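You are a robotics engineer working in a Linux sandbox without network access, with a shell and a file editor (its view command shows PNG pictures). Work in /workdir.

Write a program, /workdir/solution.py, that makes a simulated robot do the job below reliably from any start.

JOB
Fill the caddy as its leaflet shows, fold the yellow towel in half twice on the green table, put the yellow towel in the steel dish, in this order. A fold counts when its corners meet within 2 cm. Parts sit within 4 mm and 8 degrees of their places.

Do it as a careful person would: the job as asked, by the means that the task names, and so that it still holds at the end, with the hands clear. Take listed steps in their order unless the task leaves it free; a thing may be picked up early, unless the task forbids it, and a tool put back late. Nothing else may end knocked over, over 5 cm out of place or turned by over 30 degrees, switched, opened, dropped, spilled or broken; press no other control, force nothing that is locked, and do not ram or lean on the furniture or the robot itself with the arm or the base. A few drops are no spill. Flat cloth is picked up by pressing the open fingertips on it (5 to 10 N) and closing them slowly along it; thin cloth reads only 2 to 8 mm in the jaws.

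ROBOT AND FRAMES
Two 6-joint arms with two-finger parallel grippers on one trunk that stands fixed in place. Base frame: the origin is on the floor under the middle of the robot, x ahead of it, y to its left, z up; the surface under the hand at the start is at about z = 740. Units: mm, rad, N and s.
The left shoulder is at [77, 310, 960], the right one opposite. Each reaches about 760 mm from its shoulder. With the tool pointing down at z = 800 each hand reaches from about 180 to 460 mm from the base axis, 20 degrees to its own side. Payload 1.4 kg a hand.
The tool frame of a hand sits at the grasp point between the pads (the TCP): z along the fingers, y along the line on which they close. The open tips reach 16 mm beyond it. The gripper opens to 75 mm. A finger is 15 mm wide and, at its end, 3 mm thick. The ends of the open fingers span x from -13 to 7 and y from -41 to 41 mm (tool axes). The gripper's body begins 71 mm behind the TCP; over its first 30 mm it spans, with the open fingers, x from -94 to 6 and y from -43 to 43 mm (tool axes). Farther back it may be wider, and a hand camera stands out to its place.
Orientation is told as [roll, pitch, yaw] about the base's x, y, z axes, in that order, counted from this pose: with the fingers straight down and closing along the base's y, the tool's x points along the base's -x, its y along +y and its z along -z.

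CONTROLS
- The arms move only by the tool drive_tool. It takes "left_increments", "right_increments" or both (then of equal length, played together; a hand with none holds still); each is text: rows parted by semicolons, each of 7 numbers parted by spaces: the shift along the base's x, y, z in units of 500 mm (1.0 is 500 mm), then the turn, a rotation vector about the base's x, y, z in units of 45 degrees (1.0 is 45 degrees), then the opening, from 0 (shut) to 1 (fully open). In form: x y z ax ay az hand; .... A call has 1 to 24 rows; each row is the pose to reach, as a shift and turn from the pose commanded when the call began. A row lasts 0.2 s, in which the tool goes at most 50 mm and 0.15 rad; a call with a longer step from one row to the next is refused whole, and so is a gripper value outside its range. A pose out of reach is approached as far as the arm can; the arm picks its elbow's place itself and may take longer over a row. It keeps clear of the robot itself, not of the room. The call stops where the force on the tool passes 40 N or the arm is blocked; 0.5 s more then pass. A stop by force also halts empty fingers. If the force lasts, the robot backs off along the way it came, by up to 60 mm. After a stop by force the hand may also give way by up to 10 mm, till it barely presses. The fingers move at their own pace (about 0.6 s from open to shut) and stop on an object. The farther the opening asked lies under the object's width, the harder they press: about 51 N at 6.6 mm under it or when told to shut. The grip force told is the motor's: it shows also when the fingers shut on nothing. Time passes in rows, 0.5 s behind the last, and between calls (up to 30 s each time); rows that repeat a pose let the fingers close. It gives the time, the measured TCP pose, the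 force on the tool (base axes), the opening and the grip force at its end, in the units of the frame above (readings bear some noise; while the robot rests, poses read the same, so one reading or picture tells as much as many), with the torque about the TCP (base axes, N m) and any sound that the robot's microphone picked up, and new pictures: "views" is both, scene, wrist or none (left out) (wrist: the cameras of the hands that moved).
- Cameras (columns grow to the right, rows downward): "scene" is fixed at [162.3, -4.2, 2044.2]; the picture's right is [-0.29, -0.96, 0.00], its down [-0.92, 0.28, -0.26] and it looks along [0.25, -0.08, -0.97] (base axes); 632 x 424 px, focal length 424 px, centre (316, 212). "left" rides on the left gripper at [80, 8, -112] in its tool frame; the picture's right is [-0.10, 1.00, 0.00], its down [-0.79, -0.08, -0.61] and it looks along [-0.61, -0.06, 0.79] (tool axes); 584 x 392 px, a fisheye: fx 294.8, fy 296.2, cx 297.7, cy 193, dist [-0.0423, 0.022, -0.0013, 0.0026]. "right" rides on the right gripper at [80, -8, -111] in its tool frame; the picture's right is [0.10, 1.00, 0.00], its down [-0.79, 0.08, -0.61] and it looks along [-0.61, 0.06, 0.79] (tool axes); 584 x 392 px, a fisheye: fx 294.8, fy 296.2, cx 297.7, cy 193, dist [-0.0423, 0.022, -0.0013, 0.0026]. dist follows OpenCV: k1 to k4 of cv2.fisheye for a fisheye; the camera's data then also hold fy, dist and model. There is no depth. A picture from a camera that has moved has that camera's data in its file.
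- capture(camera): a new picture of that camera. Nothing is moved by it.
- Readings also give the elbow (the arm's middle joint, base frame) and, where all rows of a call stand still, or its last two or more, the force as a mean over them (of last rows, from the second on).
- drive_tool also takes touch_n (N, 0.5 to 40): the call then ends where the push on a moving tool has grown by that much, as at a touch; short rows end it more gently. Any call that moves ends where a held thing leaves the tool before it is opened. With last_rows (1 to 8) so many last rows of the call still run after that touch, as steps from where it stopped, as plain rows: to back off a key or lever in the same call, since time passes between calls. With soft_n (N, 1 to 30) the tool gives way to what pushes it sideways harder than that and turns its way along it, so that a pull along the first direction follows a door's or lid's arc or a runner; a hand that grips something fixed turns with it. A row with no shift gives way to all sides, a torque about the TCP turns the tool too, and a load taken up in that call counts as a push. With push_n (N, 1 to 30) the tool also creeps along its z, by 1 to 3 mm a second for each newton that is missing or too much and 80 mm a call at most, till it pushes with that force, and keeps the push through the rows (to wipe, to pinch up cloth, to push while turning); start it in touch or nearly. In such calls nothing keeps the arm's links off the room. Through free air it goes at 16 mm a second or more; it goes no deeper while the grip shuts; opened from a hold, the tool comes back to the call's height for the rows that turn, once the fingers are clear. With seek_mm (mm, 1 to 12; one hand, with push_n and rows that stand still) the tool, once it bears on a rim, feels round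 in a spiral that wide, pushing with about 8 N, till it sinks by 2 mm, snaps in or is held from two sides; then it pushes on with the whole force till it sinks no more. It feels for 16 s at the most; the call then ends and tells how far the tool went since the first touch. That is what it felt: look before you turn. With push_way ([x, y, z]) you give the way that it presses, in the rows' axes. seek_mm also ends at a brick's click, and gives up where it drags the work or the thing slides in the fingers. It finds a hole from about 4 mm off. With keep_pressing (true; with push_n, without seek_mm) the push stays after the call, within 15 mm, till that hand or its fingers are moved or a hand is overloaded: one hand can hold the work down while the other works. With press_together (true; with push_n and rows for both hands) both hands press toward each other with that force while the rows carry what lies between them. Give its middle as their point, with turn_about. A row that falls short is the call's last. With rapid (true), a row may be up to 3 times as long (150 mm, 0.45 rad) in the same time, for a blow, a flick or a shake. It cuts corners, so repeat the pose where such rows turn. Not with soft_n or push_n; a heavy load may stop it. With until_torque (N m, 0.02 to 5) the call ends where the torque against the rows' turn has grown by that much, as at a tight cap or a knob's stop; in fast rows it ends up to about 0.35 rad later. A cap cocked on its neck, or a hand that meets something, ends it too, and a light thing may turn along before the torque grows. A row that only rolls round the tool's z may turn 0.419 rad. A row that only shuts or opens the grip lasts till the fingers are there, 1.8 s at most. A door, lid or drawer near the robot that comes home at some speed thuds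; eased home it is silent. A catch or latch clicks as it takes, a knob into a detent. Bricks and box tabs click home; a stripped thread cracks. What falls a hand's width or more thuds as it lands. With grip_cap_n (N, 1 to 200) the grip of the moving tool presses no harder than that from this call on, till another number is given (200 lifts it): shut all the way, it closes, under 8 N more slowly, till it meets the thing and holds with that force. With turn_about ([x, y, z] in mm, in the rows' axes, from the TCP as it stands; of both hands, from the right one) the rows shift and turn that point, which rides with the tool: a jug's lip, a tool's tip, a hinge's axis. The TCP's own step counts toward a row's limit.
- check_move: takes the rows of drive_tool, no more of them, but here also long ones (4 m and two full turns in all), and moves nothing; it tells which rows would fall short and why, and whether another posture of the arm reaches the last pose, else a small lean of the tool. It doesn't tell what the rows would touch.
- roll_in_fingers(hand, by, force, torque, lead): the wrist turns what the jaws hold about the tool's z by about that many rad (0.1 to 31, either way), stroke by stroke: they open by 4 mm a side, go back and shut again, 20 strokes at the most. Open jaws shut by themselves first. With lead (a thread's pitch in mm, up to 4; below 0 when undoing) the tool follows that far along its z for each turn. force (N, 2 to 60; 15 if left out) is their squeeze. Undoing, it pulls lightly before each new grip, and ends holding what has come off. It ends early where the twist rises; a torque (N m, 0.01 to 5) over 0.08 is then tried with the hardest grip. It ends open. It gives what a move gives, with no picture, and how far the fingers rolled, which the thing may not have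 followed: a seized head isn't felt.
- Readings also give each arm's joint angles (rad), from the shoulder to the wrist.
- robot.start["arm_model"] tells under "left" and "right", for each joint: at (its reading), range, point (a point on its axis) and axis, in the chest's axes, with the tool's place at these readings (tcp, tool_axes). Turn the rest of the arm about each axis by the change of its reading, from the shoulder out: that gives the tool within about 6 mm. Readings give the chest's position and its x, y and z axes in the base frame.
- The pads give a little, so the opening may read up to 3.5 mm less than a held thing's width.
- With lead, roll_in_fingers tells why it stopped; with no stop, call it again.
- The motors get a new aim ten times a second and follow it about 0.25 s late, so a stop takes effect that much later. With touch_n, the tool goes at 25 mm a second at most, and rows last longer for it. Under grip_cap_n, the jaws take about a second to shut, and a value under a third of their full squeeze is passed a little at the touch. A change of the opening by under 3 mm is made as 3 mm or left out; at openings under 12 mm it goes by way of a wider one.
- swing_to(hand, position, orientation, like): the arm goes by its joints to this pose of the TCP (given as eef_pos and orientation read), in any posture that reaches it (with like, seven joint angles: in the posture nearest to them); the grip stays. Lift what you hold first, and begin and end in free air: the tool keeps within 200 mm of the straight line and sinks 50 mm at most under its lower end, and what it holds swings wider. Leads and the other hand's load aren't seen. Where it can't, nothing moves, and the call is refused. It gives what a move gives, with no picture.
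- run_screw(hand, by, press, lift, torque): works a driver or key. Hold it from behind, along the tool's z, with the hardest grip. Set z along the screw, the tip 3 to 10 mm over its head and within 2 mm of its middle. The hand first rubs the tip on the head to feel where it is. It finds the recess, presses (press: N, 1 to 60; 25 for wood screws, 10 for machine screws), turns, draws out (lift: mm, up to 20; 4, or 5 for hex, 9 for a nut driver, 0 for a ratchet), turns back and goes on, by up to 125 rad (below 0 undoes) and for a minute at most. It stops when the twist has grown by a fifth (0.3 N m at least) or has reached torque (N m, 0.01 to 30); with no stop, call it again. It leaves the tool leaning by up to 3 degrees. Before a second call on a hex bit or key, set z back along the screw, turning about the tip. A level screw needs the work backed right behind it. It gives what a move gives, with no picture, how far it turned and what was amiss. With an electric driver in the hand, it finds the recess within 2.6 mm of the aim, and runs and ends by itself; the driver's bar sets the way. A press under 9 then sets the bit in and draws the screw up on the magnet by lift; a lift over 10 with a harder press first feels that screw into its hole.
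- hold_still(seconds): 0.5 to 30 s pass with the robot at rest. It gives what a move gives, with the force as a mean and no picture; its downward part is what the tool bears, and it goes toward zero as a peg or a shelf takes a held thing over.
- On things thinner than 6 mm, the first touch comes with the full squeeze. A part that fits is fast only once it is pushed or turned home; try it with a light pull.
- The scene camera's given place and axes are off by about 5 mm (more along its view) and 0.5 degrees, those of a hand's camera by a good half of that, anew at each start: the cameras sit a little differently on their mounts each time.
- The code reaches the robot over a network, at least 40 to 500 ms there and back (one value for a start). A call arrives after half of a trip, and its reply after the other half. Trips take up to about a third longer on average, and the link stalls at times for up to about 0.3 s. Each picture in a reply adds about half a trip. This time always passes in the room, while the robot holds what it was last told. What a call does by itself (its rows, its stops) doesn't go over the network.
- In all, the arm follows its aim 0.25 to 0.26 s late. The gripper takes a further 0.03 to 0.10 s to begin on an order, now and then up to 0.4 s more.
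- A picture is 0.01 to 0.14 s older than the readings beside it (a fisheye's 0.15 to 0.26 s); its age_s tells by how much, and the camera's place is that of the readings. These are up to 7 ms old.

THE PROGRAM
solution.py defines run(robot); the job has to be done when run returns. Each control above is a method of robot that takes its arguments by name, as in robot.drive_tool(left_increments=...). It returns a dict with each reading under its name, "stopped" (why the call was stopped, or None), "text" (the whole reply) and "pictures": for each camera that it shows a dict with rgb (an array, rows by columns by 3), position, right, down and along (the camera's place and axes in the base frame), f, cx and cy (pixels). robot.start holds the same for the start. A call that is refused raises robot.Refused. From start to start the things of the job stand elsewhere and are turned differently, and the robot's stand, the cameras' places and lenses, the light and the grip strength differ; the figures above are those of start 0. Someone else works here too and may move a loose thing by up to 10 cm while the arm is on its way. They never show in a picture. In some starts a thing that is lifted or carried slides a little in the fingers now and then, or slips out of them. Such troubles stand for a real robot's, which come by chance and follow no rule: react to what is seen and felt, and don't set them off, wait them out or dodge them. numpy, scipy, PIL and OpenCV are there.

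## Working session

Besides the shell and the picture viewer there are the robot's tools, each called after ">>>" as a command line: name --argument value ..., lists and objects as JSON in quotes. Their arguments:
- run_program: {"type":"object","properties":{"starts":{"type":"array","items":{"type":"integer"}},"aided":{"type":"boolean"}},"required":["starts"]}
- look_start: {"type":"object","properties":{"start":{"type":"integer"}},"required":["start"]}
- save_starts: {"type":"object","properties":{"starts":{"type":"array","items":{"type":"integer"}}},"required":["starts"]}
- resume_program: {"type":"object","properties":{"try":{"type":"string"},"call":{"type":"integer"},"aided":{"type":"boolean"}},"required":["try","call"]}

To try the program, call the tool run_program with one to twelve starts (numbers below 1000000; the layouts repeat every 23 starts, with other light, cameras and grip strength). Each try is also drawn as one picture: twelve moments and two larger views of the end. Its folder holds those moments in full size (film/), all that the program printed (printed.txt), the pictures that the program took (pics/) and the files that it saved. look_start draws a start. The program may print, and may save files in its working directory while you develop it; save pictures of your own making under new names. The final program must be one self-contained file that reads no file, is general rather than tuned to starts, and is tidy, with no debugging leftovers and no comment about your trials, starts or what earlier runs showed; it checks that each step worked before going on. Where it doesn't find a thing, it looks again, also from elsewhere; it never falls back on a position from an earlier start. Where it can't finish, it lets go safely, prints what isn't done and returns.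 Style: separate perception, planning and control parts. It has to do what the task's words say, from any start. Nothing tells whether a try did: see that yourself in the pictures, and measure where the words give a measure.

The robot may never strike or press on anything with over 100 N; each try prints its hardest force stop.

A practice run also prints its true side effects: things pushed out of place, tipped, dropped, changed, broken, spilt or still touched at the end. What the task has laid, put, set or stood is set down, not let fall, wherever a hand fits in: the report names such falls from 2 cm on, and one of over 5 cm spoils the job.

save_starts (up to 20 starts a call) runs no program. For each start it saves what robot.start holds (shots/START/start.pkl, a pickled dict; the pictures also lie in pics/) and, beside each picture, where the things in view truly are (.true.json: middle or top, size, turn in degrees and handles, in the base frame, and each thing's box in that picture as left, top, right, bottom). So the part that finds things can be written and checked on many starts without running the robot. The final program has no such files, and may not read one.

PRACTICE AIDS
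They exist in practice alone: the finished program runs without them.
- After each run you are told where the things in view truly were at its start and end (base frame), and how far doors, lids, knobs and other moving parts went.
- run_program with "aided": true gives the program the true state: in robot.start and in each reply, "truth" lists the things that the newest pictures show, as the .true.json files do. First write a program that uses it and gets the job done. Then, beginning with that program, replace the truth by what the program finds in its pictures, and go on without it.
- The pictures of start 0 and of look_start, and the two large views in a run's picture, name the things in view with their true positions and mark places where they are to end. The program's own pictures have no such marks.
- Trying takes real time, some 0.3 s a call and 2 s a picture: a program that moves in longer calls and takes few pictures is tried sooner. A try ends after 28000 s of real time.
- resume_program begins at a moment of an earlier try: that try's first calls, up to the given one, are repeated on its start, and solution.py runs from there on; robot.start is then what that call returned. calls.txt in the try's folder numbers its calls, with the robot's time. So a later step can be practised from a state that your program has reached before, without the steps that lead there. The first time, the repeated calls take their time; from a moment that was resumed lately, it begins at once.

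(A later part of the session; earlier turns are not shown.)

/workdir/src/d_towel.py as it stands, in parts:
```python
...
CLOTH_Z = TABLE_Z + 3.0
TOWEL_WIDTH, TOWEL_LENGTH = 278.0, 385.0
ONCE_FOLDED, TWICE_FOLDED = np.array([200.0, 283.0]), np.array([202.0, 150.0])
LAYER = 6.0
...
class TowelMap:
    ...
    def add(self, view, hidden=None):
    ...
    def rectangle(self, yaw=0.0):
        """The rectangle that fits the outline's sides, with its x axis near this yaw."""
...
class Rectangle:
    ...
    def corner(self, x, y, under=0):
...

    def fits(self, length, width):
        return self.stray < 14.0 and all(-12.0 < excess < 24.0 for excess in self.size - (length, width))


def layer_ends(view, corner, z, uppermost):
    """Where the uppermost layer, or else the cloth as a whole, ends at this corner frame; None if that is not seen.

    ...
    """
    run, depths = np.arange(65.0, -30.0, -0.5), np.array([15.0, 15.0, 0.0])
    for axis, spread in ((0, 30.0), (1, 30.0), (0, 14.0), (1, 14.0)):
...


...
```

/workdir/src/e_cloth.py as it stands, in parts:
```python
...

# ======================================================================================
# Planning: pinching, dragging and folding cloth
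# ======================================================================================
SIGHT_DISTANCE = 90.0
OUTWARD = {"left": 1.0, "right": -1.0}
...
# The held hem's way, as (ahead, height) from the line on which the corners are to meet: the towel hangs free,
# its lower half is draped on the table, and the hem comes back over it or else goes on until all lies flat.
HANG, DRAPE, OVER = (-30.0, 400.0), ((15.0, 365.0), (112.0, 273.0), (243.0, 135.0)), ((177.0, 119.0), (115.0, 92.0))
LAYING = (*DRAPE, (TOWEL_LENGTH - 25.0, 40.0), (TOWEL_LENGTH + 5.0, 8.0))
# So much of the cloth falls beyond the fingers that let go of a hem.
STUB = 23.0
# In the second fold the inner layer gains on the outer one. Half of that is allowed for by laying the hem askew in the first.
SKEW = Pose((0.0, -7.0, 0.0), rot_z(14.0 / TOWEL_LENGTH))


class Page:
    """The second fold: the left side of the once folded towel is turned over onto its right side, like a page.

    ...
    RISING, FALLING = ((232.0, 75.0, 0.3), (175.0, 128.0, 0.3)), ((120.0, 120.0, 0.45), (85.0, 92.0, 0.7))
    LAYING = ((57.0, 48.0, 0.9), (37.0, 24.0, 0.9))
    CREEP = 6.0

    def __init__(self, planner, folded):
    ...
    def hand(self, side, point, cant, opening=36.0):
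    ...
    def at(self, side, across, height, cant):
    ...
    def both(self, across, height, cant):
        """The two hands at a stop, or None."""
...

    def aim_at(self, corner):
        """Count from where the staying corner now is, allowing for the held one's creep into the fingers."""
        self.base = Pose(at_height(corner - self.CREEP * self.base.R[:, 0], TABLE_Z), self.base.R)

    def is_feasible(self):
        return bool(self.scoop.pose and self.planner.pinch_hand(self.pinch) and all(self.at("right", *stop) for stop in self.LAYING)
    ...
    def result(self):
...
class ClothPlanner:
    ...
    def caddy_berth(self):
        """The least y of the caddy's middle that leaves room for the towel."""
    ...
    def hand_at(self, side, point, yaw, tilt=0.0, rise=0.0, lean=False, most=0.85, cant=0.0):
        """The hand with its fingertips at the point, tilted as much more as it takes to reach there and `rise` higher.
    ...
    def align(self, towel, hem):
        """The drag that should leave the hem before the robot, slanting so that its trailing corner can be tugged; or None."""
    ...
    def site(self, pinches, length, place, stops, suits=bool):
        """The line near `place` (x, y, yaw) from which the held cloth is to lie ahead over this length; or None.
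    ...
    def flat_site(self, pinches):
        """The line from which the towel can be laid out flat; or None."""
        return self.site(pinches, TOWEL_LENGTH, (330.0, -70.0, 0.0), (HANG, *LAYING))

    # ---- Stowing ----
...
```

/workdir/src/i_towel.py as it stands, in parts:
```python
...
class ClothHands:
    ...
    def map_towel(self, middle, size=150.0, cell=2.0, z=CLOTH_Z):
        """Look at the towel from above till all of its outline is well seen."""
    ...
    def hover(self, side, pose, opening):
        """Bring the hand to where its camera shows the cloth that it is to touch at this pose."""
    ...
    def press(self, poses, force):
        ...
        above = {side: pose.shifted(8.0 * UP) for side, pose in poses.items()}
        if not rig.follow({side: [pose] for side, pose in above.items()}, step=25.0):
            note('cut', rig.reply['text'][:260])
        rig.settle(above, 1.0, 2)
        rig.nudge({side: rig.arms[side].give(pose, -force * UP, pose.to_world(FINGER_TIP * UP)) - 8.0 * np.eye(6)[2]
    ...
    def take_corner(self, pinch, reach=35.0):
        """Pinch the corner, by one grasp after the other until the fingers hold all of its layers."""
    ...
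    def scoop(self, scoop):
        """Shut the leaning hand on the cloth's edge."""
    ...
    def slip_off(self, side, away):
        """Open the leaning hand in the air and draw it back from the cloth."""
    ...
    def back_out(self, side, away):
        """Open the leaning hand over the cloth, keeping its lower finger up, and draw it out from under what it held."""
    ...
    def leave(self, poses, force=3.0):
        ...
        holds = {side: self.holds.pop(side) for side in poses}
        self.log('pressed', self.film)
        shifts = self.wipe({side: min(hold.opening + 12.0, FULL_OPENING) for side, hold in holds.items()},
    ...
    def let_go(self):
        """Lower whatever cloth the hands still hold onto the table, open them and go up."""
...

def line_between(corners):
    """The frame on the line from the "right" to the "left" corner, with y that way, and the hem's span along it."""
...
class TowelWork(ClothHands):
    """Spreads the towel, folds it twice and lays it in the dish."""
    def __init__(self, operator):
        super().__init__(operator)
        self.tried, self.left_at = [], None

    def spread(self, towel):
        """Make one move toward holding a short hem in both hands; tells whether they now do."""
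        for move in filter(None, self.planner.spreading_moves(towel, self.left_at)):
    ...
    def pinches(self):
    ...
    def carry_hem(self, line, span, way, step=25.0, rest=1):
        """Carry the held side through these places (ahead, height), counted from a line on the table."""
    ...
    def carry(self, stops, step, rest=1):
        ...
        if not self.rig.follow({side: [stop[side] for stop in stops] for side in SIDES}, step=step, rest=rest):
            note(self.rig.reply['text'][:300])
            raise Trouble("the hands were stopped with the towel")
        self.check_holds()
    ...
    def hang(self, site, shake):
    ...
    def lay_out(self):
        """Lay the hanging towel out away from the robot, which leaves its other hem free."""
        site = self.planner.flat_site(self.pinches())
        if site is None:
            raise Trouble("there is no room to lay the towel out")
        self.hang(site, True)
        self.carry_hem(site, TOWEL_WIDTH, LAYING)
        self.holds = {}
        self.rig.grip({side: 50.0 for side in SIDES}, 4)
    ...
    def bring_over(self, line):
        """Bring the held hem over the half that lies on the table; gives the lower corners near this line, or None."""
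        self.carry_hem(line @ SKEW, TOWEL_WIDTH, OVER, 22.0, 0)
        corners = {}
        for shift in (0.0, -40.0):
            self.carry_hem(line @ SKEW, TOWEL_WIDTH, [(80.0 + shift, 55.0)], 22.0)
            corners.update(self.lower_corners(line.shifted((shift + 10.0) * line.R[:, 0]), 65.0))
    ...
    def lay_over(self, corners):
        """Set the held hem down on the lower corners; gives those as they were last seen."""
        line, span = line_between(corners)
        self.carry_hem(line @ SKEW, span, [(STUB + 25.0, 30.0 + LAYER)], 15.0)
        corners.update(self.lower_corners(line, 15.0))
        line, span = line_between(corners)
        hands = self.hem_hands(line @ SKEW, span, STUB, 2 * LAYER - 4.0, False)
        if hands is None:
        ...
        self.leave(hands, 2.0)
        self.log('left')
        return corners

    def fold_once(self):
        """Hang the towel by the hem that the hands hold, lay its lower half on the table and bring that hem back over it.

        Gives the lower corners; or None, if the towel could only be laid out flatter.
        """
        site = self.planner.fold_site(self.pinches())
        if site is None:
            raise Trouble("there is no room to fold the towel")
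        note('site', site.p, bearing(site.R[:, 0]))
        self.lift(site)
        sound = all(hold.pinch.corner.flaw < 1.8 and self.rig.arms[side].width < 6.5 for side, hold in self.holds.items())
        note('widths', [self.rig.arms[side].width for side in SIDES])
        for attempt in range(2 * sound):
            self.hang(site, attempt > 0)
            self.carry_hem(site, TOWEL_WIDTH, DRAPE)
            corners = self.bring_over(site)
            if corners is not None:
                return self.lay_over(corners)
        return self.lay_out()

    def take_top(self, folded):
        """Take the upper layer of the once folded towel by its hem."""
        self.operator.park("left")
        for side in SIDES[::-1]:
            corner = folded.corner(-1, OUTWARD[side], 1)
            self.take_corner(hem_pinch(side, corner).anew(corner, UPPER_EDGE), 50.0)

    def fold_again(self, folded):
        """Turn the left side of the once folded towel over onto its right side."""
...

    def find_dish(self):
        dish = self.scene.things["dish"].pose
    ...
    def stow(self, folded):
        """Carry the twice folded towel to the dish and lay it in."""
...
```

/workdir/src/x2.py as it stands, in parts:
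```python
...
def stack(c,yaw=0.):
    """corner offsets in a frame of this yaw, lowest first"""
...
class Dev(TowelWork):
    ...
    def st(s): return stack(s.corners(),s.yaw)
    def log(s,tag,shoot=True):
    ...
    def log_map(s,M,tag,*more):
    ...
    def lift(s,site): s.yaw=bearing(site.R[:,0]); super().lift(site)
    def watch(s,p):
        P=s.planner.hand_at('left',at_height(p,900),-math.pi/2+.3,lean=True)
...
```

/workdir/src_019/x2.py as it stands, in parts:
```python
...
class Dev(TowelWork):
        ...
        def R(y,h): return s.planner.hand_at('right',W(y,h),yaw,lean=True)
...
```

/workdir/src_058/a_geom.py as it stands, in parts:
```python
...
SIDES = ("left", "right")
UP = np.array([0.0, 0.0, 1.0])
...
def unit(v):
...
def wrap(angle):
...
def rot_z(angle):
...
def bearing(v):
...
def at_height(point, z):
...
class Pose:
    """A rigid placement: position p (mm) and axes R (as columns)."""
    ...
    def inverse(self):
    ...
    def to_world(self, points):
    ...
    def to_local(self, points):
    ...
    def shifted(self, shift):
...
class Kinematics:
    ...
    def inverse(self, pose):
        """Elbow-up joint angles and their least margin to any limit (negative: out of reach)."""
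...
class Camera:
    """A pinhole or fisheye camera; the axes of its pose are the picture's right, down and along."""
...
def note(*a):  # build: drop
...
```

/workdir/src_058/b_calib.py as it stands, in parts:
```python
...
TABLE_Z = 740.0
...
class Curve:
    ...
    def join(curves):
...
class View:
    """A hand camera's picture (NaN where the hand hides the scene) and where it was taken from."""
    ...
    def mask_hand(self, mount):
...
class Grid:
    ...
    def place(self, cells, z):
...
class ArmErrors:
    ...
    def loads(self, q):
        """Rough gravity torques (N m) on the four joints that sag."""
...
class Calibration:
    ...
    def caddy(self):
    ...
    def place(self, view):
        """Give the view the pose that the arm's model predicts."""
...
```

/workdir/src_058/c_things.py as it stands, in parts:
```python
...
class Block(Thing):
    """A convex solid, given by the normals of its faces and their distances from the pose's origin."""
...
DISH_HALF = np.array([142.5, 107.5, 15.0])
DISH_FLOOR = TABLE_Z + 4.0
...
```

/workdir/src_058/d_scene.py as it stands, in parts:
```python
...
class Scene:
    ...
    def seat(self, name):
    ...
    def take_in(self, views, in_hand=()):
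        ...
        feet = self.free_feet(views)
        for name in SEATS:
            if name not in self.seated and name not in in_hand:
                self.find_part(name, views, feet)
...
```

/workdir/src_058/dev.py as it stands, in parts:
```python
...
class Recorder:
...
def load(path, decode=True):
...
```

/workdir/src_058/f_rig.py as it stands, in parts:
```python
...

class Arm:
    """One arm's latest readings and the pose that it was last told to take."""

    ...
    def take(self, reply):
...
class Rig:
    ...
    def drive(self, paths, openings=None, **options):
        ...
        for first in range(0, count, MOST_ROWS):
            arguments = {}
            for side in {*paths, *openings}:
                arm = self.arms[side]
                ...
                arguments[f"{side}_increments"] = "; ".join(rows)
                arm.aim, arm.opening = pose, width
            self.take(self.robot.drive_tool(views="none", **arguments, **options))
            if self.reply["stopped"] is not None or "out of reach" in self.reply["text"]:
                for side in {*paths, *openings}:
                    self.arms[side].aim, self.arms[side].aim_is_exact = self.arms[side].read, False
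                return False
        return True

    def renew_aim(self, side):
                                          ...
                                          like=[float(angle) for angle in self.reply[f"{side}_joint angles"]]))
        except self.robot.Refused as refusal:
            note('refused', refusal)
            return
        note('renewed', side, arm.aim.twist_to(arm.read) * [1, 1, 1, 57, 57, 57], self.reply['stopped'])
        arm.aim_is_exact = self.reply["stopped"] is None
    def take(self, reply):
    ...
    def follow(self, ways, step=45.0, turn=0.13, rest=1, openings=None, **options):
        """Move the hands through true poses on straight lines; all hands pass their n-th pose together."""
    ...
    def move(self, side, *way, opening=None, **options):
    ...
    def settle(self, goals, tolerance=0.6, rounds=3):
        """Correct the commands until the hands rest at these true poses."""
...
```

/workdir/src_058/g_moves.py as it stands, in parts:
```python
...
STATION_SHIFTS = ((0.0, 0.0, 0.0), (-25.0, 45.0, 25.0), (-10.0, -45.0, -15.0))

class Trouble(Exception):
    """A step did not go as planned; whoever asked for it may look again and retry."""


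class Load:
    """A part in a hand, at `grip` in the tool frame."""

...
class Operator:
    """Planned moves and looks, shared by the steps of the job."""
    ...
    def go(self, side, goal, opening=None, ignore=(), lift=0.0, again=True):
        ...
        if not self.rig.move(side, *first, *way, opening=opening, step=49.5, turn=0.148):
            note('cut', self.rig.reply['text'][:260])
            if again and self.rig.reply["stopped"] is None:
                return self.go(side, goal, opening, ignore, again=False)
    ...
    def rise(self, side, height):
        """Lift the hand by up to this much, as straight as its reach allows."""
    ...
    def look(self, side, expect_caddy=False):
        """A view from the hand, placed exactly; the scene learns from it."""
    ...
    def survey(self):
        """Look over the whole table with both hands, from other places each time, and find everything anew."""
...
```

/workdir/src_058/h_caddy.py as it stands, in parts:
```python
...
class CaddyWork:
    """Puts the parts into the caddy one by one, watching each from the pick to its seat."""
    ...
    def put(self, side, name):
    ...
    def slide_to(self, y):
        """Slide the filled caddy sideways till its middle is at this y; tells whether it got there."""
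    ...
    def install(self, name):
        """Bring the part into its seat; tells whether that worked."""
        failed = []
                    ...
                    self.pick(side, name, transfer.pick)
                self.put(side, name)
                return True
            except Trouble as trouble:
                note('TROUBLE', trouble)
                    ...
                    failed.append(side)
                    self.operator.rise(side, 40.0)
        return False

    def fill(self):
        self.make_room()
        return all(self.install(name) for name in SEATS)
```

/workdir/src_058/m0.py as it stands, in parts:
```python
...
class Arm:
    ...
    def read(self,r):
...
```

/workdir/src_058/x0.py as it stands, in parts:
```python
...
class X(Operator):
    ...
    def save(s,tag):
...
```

```bash
cd /workdir
PYTHONPATH=w python - <<'EOF'
from sub import sub
sub('e_cloth.py','''    def aim_at(self, corner):
        """Count from where the staying corner now is, allowing for the held one's creep into the fingers."""
        self.base = Pose(at_height(corner - self.CREEP * self.base.R[:, 0], TABLE_Z), self.base.R)

''','','''    LAYING = ((57.0, 48.0, 0.9), (37.0, 24.0, 0.9))
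    CREEP = 6.0
''','''    LAYING = ((52.0, 48.0, 0.9), (32.0, 24.0, 0.9))
''','''SKEW = Pose((0.0, -7.0, 0.0), rot_z(14.0 / TOWEL_LENGTH))
''','''SKEW = Pose((0.0, -5.0, 0.0), rot_z(10.0 / TOWEL_LENGTH))
''','''# In the second fold the inner layer gains on the outer one. Half of that is allowed for by laying the hem askew in the first.''',
'''# In the second fold the inner layer gains on the outer one. Part of that is allowed for by laying the hem askew in the first.''',
'''# its lower half is draped on the table, and the hem comes back over it or else goes on until all lies flat.''','''# its lower half is draped on the table, and the hem comes back over it.''',
'''LAYING = (*DRAPE, (TOWEL_LENGTH - 25.0, 40.0), (TOWEL_LENGTH + 5.0, 8.0))
''','',
'''        """The line from which the towel can be laid out flat; or None."""
        return self.site(pinches, TOWEL_LENGTH, (330.0, -70.0, 0.0), (HANG, *LAYING))
''','''        """The line from which the towel can be laid out, and the hem's way over as much of its length as has room; or None."""
        for length in (TOWEL_LENGTH, TOWEL_LENGTH - 40.0, TOWEL_LENGTH - 80.0):
            way = (*DRAPE, (length - 25.0, 40.0), (length + 5.0, 10.0))
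            line = self.site(pinches, length, (330.0, -70.0, 0.0), (HANG, *way))
            if line is not None:
                return line, way
        return None
''')
sub('d_towel.py','''    def fits(self, length, width):
        return self.stray < 14.0 and all(-12.0 < excess < 24.0 for excess in self.size - (length, width))
''','''    def fits(self, size, slack=0.0):
        """Whether the outline is that of a towel folded to this size."""
        return self.stray < 14.0 + slack and np.abs(self.size - size).max() < 16.0 + slack
''')
sub('i_towel.py','''        site = self.planner.flat_site(self.pinches())
        if site is None:
            raise Trouble("there is no room to lay the towel out")
        self.hang(site, True)
        self.carry_hem(site, TOWEL_WIDTH, LAYING)
''','''        site, way = self.planner.flat_site(self.pinches()) or (None, None)
        if site is None:
            raise Trouble("there is no room to lay the towel out")
        self.hang(site, True)
        self.carry_hem(site, TOWEL_WIDTH, way)
''',
'''        self.tried, self.left_at = [], None
''','''        self.tried, self.left_at = [], None
        self.folds, self.yaw, self.stowed = 0, 0.0, False
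        self.skew, self.misses, self.refolds = SKEW, None, 0
''','line @ SKEW, TOWEL_WIDTH, OVER','line @ self.skew, TOWEL_WIDTH, OVER','line @ SKEW, TOWEL_WIDTH, [(80','line @ self.skew, TOWEL_WIDTH, [(80',
'line @ SKEW, span, [(STUB','line @ self.skew, span, [(STUB','line @ SKEW, span, STUB','line @ self.skew, span, STUB',
'''        """Set the held hem down on the lower corners; gives those as they were last seen."""''','''        """Set the held hem down on the lower corners, and see how well it meets them."""''',
'''        self.log('left')
        return corners
''','''        self.log('left')
        self.folds, self.yaw, self.misses = 1, bearing(line.R[:, 0]), None
        self.scene.things["towel"].middle = line.to_world((ONCE_FOLDED[0] / 2, 0.0, 0.0))
        self.misses = {side: self.miss(side, hands[side], corners[side], line) for side in SIDES}
        note('misses', self.misses)

    def miss(self, side, hand, lower, line):
        """Where the upper corner lies as seen from the lower one, in the line's axes; or None if they are not seen."""
        self.hover(side, hand, 50.0)
        view = self.operator.look(side)
        inward = np.array([1.0, -OUTWARD[side]])
        frame = view.slack.inverse() @ Pose(lower, line.R @ np.diag([*inward, 1.0]))
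        upper, outer = layer_ends(view, frame, CLOTH_Z + LAYER, True), layer_ends(view, frame, CLOTH_Z, False)
        note('layers', side, upper, outer)
        if upper is None or outer is None:
            return None
        return inward * np.where(upper - outer > 4.0, upper - outer, np.minimum(upper, 2.0))[:2]

    def first_fold_is_true(self):
        """Whether the corners meet well enough to fold again; if not, the next hem is aimed to make up for the miss."""
        if self.misses is None or any(miss is None for miss in self.misses.values()):
            return self.refolds >= 2
        ends = {side: np.array([0.0, OUTWARD[side] * TOWEL_WIDTH / 2, 0.0]) for side in SIDES}
        errors = {side: np.append(self.misses[side], 0.0) + end - SKEW.to_world(end) for side, end in ends.items()}
        turn = (errors["right"][0] - errors["left"][0]) / TOWEL_WIDTH
        self.skew = self.skew @ Pose(-0.3 * (errors["left"] + errors["right"]), rot_z(-0.6 * turn))
        note('errors', errors)
        return np.abs(list(errors.values())).max() < 8.0 + 2.0 * self.refolds
''','''        """Hang the towel by the hem that the hands hold, lay its lower half on the table and bring that hem back over it.

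        Gives the lower corners; or None, if the towel could only be laid out flatter.
        """
''','''        """Hang the towel by the hem that the hands hold, lay its lower half on the table and bring that hem back over it.

        If either hem is not straight, the towel is only laid out flatter.
        """
        self.folds = 0
''','''                return self.lay_over(corners)
        return self.lay_out()
''','''                self.lay_over(corners)
                return
        self.lay_out()
''')
p='/workdir/src/i_towel.py'; s=open(p).read()
a=s.index('    def fold_again('); b=s.index('    def find_dish(')
s=s[:a]+'''    def follow_corner(self, page, reach):
        """Count the page's stops from where the staying corner now is; gives how far that has slid."""
        view = self.operator.look("right")
        frame = view.slack.inverse() @ page.base
        ends = layer_ends(view, frame, CLOTH_Z, False, 10.0, 22.0)
        note('staying', page.base.p, ends)
        if ends is None or np.linalg.norm(ends) > reach:
            return 0.0
        page.base = page.base.shifted(page.base.R @ ends)
        return np.linalg.norm(ends)

    def lay_page(self, page, stops):
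        way = [page.at("right", *stop) for stop in stops]
        if None in way:
            raise Trouble("the right hand cannot lay the towel's side down")
        self.rig.move("right", *way, step=14.0)
        self.rig.settle({"right": way[-1]}, 1.5, 1)

    def fold_again(self, page):
        """Turn the left side of the once folded towel over onto its right side."""
        across = page.base.R[:, 1]
        self.take_corner(page.pinch)
        self.log('held', False)
        self.lay_page(page, [(page.base.to_local(self.rig.hand("right").to_world(TIP_REACH * UP))[1], 22.0, 0.45)])
        self.scoop(page.scoop)
        self.log('shut', False)
        self.carry([page.both(*stop) for stop in page.RISING], 16.0)
        self.follow_corner(page, 35.0)
        self.log('top', False)
        self.carry([page.both(*stop) for stop in page.FALLING], 16.0)
        self.log('near')
        self.slip_off("left", across)
        self.lay_page(page, page.LAYING)
        slid = self.follow_corner(page, 20.0)
        self.log('laid', False)
        if slid > 4.0:
            self.lay_page(page, page.LAYING[1:])
            self.log('laid2')
        self.back_out("right", -across)
        self.log('out')
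        self.folds, self.yaw = 2, bearing(page.base.R[:, 0])
        self.scene.things["towel"].middle = page.result().frame.p

'''+s[b:]
s+='''        self.stowed, self.yaw = True, bearing(self.scene.things["dish"].pose.R[:, 0])
        self.scene.things["towel"].middle = self.scene.things["dish"].pose.p

    def find_towel(self):
        if "towel" in self.scene.lost or "towel" not in self.scene.things:
            self.scene.lost.discard("towel")
            self.operator.survey()
        if "towel" not in self.scene.things:
            raise Trouble("the towel cannot be found")
        size, cell = (100.0, 1.5) if self.folds else (150.0, 2.0)
        return self.map_towel(self.scene.things["towel"].middle, size, cell, DISH_FLOOR + LAYER if self.stowed else CLOTH_Z)

    def lies_in_dish(self, folded):
        corners = self.scene.things["dish"].pose.to_local([corner.point for corner in folded.corners()])
        return folded.fits(TWICE_FOLDED, 10.0) and np.all(np.abs(corners[:, :2]) < np.add(DISH_HALF[:2], 5.0))

    def advance(self):
        """Look at the towel and take the next step; tells whether none is left."""
        towel = self.find_towel()
        folded = towel.rectangle(wrap(2 * self.yaw) / 2) if self.folds else None
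        self.log_map(towel, 'rect' if folded else 'hems', self.folds, folded and (folded.frame.p, round(bearing(folded.frame.R[:, 0]), 2), folded.size, round(folded.stray)))
        if self.stowed and self.lies_in_dish(folded):
            return True
        self.stowed = False
        if self.folds == 2 and folded.fits(TWICE_FOLDED, 6.0):
            self.stow(folded)
        elif self.folds == 1 and folded.fits(ONCE_FOLDED, 40.0):
            page = Page(self.planner, folded)
            if folded.fits(ONCE_FOLDED) and self.first_fold_is_true() and page.is_feasible():
                self.fold_again(page)
            else:
                self.refolds += 1
                self.take_top(folded)
                self.fold_once()
        else:
            self.folds = 0
            if self.spread(towel):
                self.fold_once()
        return False

    def finish(self):
        """Fold the towel twice and lay it in the dish; tells whether that worked."""
        for _ in range(ROUNDS):
            try:
                if self.advance():
                    return True
            except Trouble as trouble:
                note('TROUBLE', trouble)
                print(f"Trying again: {trouble}.")
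                self.let_go()
        return False
'''
s=s.replace('''def line_between(corners):''','''ROUNDS = 18


def line_between(corners):''').replace('''# ======================================================================================


ROUNDS''','''# ======================================================================================
ROUNDS''')
open(p,'w').write(s)
sub('d_towel.py','''def layer_ends(view, corner, z, uppermost):''','''def layer_ends(view, corner, z, uppermost, near=15.0, start=65.0):''',
'''    run, depths = np.arange(65.0, -30.0, -0.5), np.array([15.0, 15.0, 0.0])''','''    run, depths = np.arange(start, -30.0, -0.5), np.array([near, near, 0.0])''')
EOF
grep -n "DISH_HALF\s*=" -B1 -A3 src/*.py; grep -n "def search_dish" -A22 src/c_things.py; head -16 src/a_geom.py
```

```text
src/c_things.py-298-
src/c_things.py:299:DISH_HALF = np.array([142.5, 107.5, 15.0])
src/c_things.py-300-DISH_FLOOR = TABLE_Z + 4.0
src/c_things.py-301-LEAFLET_HALF = np.array([96.5, 210.0])
src/c_things.py-302-LEAFLET_HEIGHT = 266.0
339:def search_dish(views, calibration):
340-    """The steel dish as a block, or None."""
341-    grid = table_grid(calibration, 4.0)
342-    points = grid.points(TABLE_Z + 2 * DISH_HALF[2])
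343-    layer = top_view(views, points, "steel") - top_view(views, points, "table")
344-    score, pose = search_slab(layer, grid, np.radians(np.arange(-90.0, 90.0, 2.0)), DISH_HALF[:2], lambda local: True)
345-    return Block.box(pose.shifted(DISH_HALF[2] * UP), DISH_HALF) if score > 0.3 else None
346-
347-
348-def search_leaflet(views, calibration):
349-    """The leaflet, which stands like a tent, as a block found by the foot of its front; or None."""
350-    grid = table_grid(calibration, 3.0)
351-    points = grid.points(TABLE_Z)
352-    layer = top_view(views, points, "paper") - top_view(views, points, "table")
353-    score, foot = search_slab(layer, grid, np.radians(np.arange(-50.0, 50.1, 2.0)), (7.0, LEAFLET_HALF[1]),
354-                              lambda local: local[..., 0] < 7.0)
355-    pose = foot @ Pose((LEAFLET_HALF[0] - 12.0, 0.0, 0.0), np.eye(3))
356-    slope = unit((LEAFLET_HEIGHT, 0.0, LEAFLET_HALF[0]))
357-    faces = [slope, slope * (-1, 1, 1), (0, 1, 0), (0, -1, 0), UP]
358-    distances = [LEAFLET_HALF[0] * slope[0]] * 2 + [LEAFLET_HALF[1]] * 2 + [LEAFLET_HEIGHT]
359-    return Block(pose, faces, distances) if score > 0.25 else None
import functools
import itertools
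import math

import cv2
import numpy as np
from scipy import ndimage, optimize
from scipy.spatial import distance
from scipy.spatial.transform import Rotation

# ======================================================================================
# Geometry
# ======================================================================================
SIDES = ("left", "right")
UP = np.array([0.0, 0.0, 1.0])
FINGERS_DOWN = np.diag([-1.0, 1.0, -1.0])
```

```bash
cd /workdir; PYTHONPATH=w python - <<'EOF'
from sub import sub
sub('i_towel.py','''    def follow_corner(self, page, reach):
        """Count the page's stops from where the staying corner now is; gives how far that has slid."""''','''    def follow_corner(self, page, reach):
        """Count the page's stops from where the staying corner now is, within `reach`; gives how far that has slid."""''',
'layer_ends(view, frame, CLOTH_Z, False, 10.0, 22.0)','layer_ends(view, frame, CLOTH_Z, False, reach / 2 - 5.0, reach + 5.0)','self.follow_corner(page, 35.0)','self.follow_corner(page, 40.0)')
EOF
cat > w/vw.py <<'EOF'
"""views of a logged run, placed by a pickled calibration"""
import sys,pickle; sys.path.insert(0,'/workdir/src')
from x2 import *
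def views(run,op,calls):
    L=dev.load(f'/workdir/runs/{run}/log.pkl',False); off=0 if L[1][0]==1 else 0
    for n,name,kw,r in L:
        if n in calls and name=='capture':
            side=kw['camera']; arm=op.rig.arms[side]; pic=dict(r['pictures'][side]); pic['rgb']=cv2.imdecode(pic['rgb'],1)
            read=Camera(pic).pose@arm.nominal_mount.inverse(); v=View(side,pic,read,arm.kinematics.inverse(read)[0],float(r[f'{side}_grip_width']) if f'{side}_grip_width' in r else 5.)
            v.mask_hand(op.calibration.mounts[side]); op.calibration.place(v); op.scene.align(v)
            t=[t for t in r.get('truth',[]) if t['name']=='yellow towel']; yield n,v,(np.array(t[0]['own_corners']) if t else None)
EOF
cat > w/t20.py <<'EOF'
from vw import *
np.set_printoptions(precision=1,suppress=True)
op,n,truth,F,_=pickle.load(open('/workdir/runs/022_start54/state_f1b.pkl','rb'))
for run,calls in (('058_start54',(357,360,367)),('059_start54',(353,356,362)),('060_start54',(351,354,359))):
    base=Pose(at_height(F.corner(-1,-1).point,740),F.frame.R)
    for (n,v,c),reach in zip(views(run,op,calls),(40,20,20)):
        e=layer_ends(v,base,CLOTH_Z,False,reach/2-5,reach+5); base=base.shifted(base.R@e) if e is not None else base
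        print(run,n,e,base.p[:2],base.p[:2]+(6,3)-c[3,:2],c[2]-c[3])
EOF
cd /tmp/rp; PYTHONPATH=/workdir/w python /workdir/w/t20.py
```

```text
Traceback (most recent call last):
  File "/workdir/w/t20.py", line 1, in <module>
    from vw import *
  File "/workdir/w/vw.py", line 3, in <module>
    from x2 import *
  File "/workdir/src/x2.py", line 2, in <module>
    from i_towel import *
  File "/workdir/src/i_towel.py", line 1, in <module>
    from h_caddy import *  # build: drop
    ^^^^^^^^^^^^^^^^^^^^^
  File "/workdir/src/h_caddy.py", line 1, in <module>
    from g_moves import *  # build: drop
    ^^^^^^^^^^^^^^^^^^^^^
  File "/workdir/src/g_moves.py", line 1, in <module>
    from f_rig import *  # build: drop
    ^^^^^^^^^^^^^^^^^^^
  File "/workdir/src/f_rig.py", line 1, in <module>
    from e_cloth import *  # build: drop
    ^^^^^^^^^^^^^^^^^^^^^
  File "/workdir/src/e_cloth.py", line 1, in <module>
    from e_transfer import *  # build: drop
    ^^^^^^^^^^^^^^^^^^^^^^^^
  File "/workdir/src/e_transfer.py", line 1, in <module>
    from e_space import *  # build: drop
    ^^^^^^^^^^^^^^^^^^^^^
  File "/workdir/src/e_space.py", line 1, in <module>
    from d_scene import *  # build: drop
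    ^^^^^^^^^^^^^^^^^^^^^
  File "/workdir/src/d_scene.py", line 1, in <module>
    from d_towel import *  # build: drop
    ^^^^^^^^^^^^^^^^^^^^^
  File "/workdir/src/d_towel.py", line 1, in <module>
    from c_things import *  # build: drop
    ^^^^^^^^^^^^^^^^^^^^^^
  File "/workdir/src/c_things.py", line 1, in <module>
    from b_calib import *  # build: drop
    ^^^^^^^^^^^^^^^^^^^^^
  File "/workdir/src/b_calib.py", line 1, in <module>
    from a_geom import *  # build: drop
    ^^^^^^^^^^^^^^^^^^^^
  File "/workdir/src/a_geom.py", line 5, in <module>
    import cv2
ModuleNotFoundError: No module named 'cv2'
```

```bash
cd /tmp/rp; echo $PYTHONPATH; python /workdir/w/t20.py
```

```text
058_start54 357 [-7.5 13.5  0. ] [ 301.5 -183. ] [-0.5 -5. ] [16. -5.  6.]
058_start54 360 [0.5 2.  0. ] [ 302. -181.] [ 0. -3.] [16. -5.  6.]
058_start54 367 [ 2.5 -9.5  0. ] [ 304.5 -190.5] [-1.5 -3.5] [16. -3.  6.]
059_start54 353 [-8.5 14.5  0. ] [ 300.5 -182. ] [-1.5 -5. ] [15. -5.  6.]
059_start54 356 [1.  1.5 0. ] [ 301.5 -180.5] [-0.5 -3.5] [15. -5.  6.]
059_start54 362 [-0.5 -2.5  0. ] [ 301. -183.] [-1. -4.] [15. -4.  6.]
060_start54 351 [-7. 12.  0.] [ 302.  -184.5] [-1.  -5.5] [15. -4.  6.]
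060_start54 354 [ 0.5 -0.5  0. ] [ 302.5 -185. ] [-0.5 -3. ] [15. -4.  6.]
060_start54 359 [-0.5 -0.5  0. ] [ 302.  -185.5] [-1.  -3.5] [15. -4.  6.]
```

```bash
cd /workdir; python - <<'EOF'
import sys; sys.path.insert(0,'w')
from sub import sub
sub('g_moves.py','''class Trouble(Exception):
    """A step did not go as planned; whoever asked for it may look again and retry."""


''','')
sub('f_rig.py','''class Arm:
''','''class Trouble(Exception):
    """A step did not go as planned; whoever asked for it may look again and retry."""


class Arm:
''','''            arguments = {}
''','''            arguments, ends = {}, {}
''','''                arm.aim, arm.opening = pose, width
            self.take(self.robot.drive_tool(views="none", **arguments, **options))
            if self.reply["stopped"] is not None or "out of reach" in self.reply["text"]:
                for side in {*paths, *openings}:
                    self.arms[side].aim, self.arms[side].aim_is_exact = self.arms[side].read, False
                return False
''','''                ends[arm] = pose, width
            try:
                self.take(self.robot.drive_tool(views="none", **arguments, **options))
            except self.robot.Refused as refusal:
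                raise Trouble(f"a move was refused ({refusal})") from refusal
            done = self.reply["stopped"] is None and "out of reach" not in self.reply["text"]
            for arm, (pose, width) in ends.items():
                arm.aim, arm.opening, arm.aim_is_exact = pose if done else arm.read, width, done and arm.aim_is_exact
            if not done:
                note('cut', self.reply['stopped'], [line[:160] for line in self.reply['text'].split('\\n') if 'out of reach' in line][:1])
                return False
''','''        except self.robot.Refused as refusal:
            note('refused', refusal)
            return
''','''        except self.robot.Refused:
            note('refused')
            return
''')
sub('i_towel.py','''        if not rig.follow({side: [pose] for side, pose in above.items()}, step=25.0):
            note('cut', rig.reply['text'][:260])
''','''        rig.follow({side: [pose] for side, pose in above.items()}, step=25.0)
''',"""            note(self.rig.reply['text'][:300])
""",'')
sub('g_moves.py',"""            note('cut', self.rig.reply['text'][:260])
""",'')
EOF
cat > src/j_job.py <<'EOF'
from i_towel import *  # build: drop

# ======================================================================================
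# The job
# ======================================================================================


class Job:
    def __init__(self, robot):
        self.operator = Operator(robot)
        self.caddy, self.towel = CaddyWork(self.operator), TowelWork(self.operator)

    def look_round(self):
        for _ in STATION_SHIFTS:
            self.operator.survey()
            missing = {"caddy", "dish", "towel"} - set(self.operator.scene.things)
            if not missing:
                return
        raise Trouble(f"the {' and the '.join(sorted(missing))} cannot be found")

    def do(self):
        self.look_round()
        self.caddy.fill()
        berth = self.towel.planner.caddy_berth()
        if self.operator.calibration.caddy.p[1] < berth:
            self.caddy.slide_to(berth)
        self.towel.finish()

    def clear_hands(self):
        """Put down whatever the hands hold and take them out of the way."""
        steps = [functools.partial(self.caddy.set_down, side, load.name) for side, load in self.operator.loads.items() if load]
        for step in (*steps, self.towel.let_go, *(functools.partial(self.operator.park, side) for side in SIDES)):
            try:
                step()
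            except Trouble as trouble:
                print(f"While clearing the hands, {trouble}.")

    def undone(self):
        steps = [f"put the {name} in the caddy" for name in SEATS if name not in self.operator.scene.seated]
        steps += ["fold the towel once", "fold the towel a second time"][self.towel.folds:]
        return steps + ["put the towel in the dish"] * (not self.towel.stowed)


def run(robot):
    job = Job(robot)
    try:
        job.do()
    except Trouble as trouble:
        print(f"Giving up: {trouble}.")
    job.clear_hands()
    print(f"Not done: {', '.join(job.undone())}." if job.undone() else "Done.")
EOF
python - <<'EOF'
import sys; sys.path.insert(0,'/workdir/w')
from sub import sub
sub('h_caddy.py','''        """Bring the part into its seat; tells whether that worked."""''','''        """Bring the part into its seat."""''','''                self.put(side, name)
                return True
''','''                self.put(side, name)
                return
''','''                    self.operator.rise(side, 40.0)
        return False
''','''                    self.operator.rise(side, 40.0)
        raise Trouble(f"the {name} does not get into the caddy")
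''','''        return all(self.install(name) for name in SEATS)''','''        for name in SEATS:
            self.install(name)''')
sub('i_towel.py','''        """Fold the towel twice and lay it in the dish; tells whether that worked."""''','''        """Fold the towel twice and lay it in the dish."""''','''                if self.advance():
                    return True
''','''                if self.advance():
                    return
''','''                self.let_go()
        return False
''','''                self.let_go()
        raise Trouble("the towel does not come right")
''')
p='/workdir/src/x2.py'; s=open(p).read()
s=s.replace('from i_towel import *','from j_job import *\nimport j_job')
a=s.index('    def watch('); 
s=s[:a]+'''    def advance(s):
        save(s.operator,'r%03d'%s.rig.robot.n,s); print('round',s.rig.robot.n,s.folds,s.st() if s.folds else '')
        return super().advance()
    def fold_again(s,page):
        super().fold_again(page); note('==',s.st())
        for k,(x,y,z,yaw,cant) in enumerate(((35,-10,85,0.,.35),(60,30,110,0.,0.))):
            P=s.planner.hand_at('right',page.base.to_world((x,y,z)),s.yaw+yaw,cant=cant)
            if P: s.rig.move('right',P,opening=75.); s.log('extra%d'%k)
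def wedge(op):
    pose=op.scene.things['leaflet'].pose; slope=unit((LEAFLET_HEIGHT,0.,LEAFLET_HALF[0]))
    op.scene.things['leaflet']=Block(pose,[slope,slope*(-1,1,1),(0,1,0),(0,-1,0),UP],[LEAFLET_HALF[0]*slope[0]]*2+[LEAFLET_HALF[1]]*2+[LEAFLET_HEIGHT])
def guard(T,f):
    try: f()
    except Trouble as e: print('TROUBLE',e,T.rig.robot.n,T.st()); note('TROUBLE',e)
def main(robot):
    j_job.TowelWork=Dev; robot=dev.Recorder(robot); j_job.run(robot)
    print(robot.n,stack(robot.truth['yellow towel']['own_corners']))
'''
open(p,'w').write(s)
EOF
cat > w/build.py <<'EOF'
"""concatenate src/ into one file without the dev logging: build.py [out]"""
import ast,sys,re
FILES='a_geom b_calib c_things d_towel d_scene e_space e_transfer e_cloth f_rig g_moves h_caddy i_towel j_job'.split()
def is_log(n):
    if not (isinstance(n,ast.Expr) and isinstance(n.value,ast.Call)): return False
    f=n.value.func; return (isinstance(f,ast.Name) and f.id=='note') or (isinstance(f,ast.Attribute) and f.attr in('log','log_map') and getattr(f.value,'id','')=='self')
parts=[open('/workdir/src/header.txt').read().rstrip()]
for name in FILES:
    s=open(f'/workdir/src/{name}.py').read(); lines=s.split('\n'); drop={i for i,l in enumerate(lines) if '# build: drop' in l}
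    for n in ast.walk(ast.parse(s)):
        for field in('body','orelse'):
            b=getattr(n,field,None)
            if isinstance(b,list) and b and all(map(is_log,b)): print('ONLY LOG',name,b[0].lineno)
        if is_log(n): drop|=set(range(n.lineno-1,n.end_lineno))
    parts.append('\n'.join(l for i,l in enumerate(lines) if i not in drop).strip('\n'))
out=parts[0]+'\n'+'\n\n\n'.join(parts[1:])+'\n'; out=re.sub(r'\n{4,}','\n\n\n',out); ast.parse(out)
for word in('note(','self.log','truth','dev.','self.film','pickle','open('):
    for i,l in enumerate(out.split('\n')):
        if re.search(r'(?<![\w])'+re.escape(word),l): print('LEFT',word,i+1,l.strip()[:80])
open(sys.argv[1] if len(sys.argv)>1 else '/workdir/w/built.py','w').write(out); print(out.count('\n'),'lines; longest',max(map(len,out.split('\n'))))
EOF
cat > src/header.txt <<'EOF'
"""Fills the shaving caddy as its leaflet shows, folds the yellow towel twice and lays it in the steel dish.

The file has four parts: geometry, perception (calibration, things, towel, scene), planning (free space,
transfers, cloth) and control (arms, caddy, towel, job). Lengths are in mm, angles in rad and forces in N.
"""
EOF
python w/build.py; grep -n "build: drop" src/a_geom.py; python -m pyflakes w/built.py 2>&1 | head; cat > solution.py <<'EOF'
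import sys; sys.path.insert(0,'/workdir/src')
from x2 import *
def run(robot):
    op,F,_=resume(robot,'/workdir/runs/022_start54/state_f1b.pkl'); T=Dev(op); wedge(op); T.folds=1; T.scene.things['towel'].middle=F.frame.p
    guard(T,T.finish); print(T.st())
EOF
```

```text
3445 lines; longest 139
217:def note(*a):  # build: drop
218:    import dev; dev.note(*a)  # build: drop
python3.13: No module named pyflakes
```

>>> resume_program --try "022_start54" --call 333 --aided true

```text
start 54: the program ran to its end; ended at 1492 s after 514 calls; force stops 0; side effects: none; picture: runs/061_start54/film.png
truly, at the start (base frame, mm): wooden caddy middle [250.0, 231.0, 752.0], turned -95.0 degrees; lather bowl middle [384.0, 204.0, 761.0], turned -94.0 degrees; lather brush middle [252.0, 383.0, 785.0], turned -72.0 degrees; wax stick middle [560.0, 437.0, 768.0], turned -12.0 degrees; aftershave flask middle [431.0, 91.0, 785.0], turned -108.0 degrees; talc shaker middle [447.0, 218.0, 777.0], turned -97.0 degrees; beard oil middle [537.0, 152.0, 772.0], turned -37.0 degrees; soap cake middle [513.0, 29.0, 753.0], turned 155.0 degrees; bowl lid middle [487.0, 307.0, 753.0], turned 87.0 degrees; yellow towel middle [402.0, -67.0, 758.0], its own corners [[403.0, 20.0, 743.0], [307.0, -121.0, 749.0], [417.0, -231.0, 743.0], [489.0, -41.0, 743.0]], 35% lying open; green table top [510.0, -100.0, 740.0], turned -90.0 degrees; steel dish top [345.0, -485.0, 744.0], turned -90.0 degrees; caddy leaflet middle [725.0, 228.0, 873.0], turned -95.0 degrees; steel dish middle [345.0, -485.0, 755.0], turned -90.0 degrees
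truly, at the end (base frame, mm): wooden caddy middle [280.0, 257.0, 752.0], turned -90.0 degrees; lather bowl middle [267.0, 324.0, 768.0], turned -72.0 degrees; lather brush middle [301.0, 261.0, 792.0], turned -166.0 degrees; wax stick middle [251.0, 262.0, 775.0], turned -70.0 degrees; aftershave flask middle [299.0, 214.0, 792.0], turned -115.0 degrees; talc shaker middle [265.0, 170.0, 784.0], turned -118.0 degrees; beard oil middle [247.0, 217.0, 779.0], turned -90.0 degrees; bowl lid middle [268.0, 323.0, 796.0], turned 91.0 degrees; yellow towel middle [487.0, -1.0, 756.0], its own corners [[612.0, -107.0, 761.0], [539.0, 105.0, 743.0], [397.0, 70.0, 758.0], [487.0, 129.0, 770.0]], 35% lying open; caddy leaflet middle [725.0, 228.0, 873.0], turned -95.0 degrees; label feeder middle [391.0, 880.0, 777.0], turned -90.0 degrees
round 333 1 pairs [317,89,743][6,-3,7] [312,-184,743][15,-5,6]
round 387 1 pairs [298,63,743][6,-8,12] [341,-210,743][8,2,8]
round 450 0 
round 471 0 
round 496 0 
round 519 0 
round 544 0 
round 569 0 
round 594 0 
round 618 0 
round 643 0 
round 668 0 
round 696 0 
round 719 0 
round 747 0 
round 775 0 
round 797 0 
round 823 0 
TROUBLE the towel does not come right 847 pairs [397,70,758][90,59,11] [539,105,743][72,-212,19]
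pairs [397,70,758][90,59,11] [539,105,743][72,-212,19]
```

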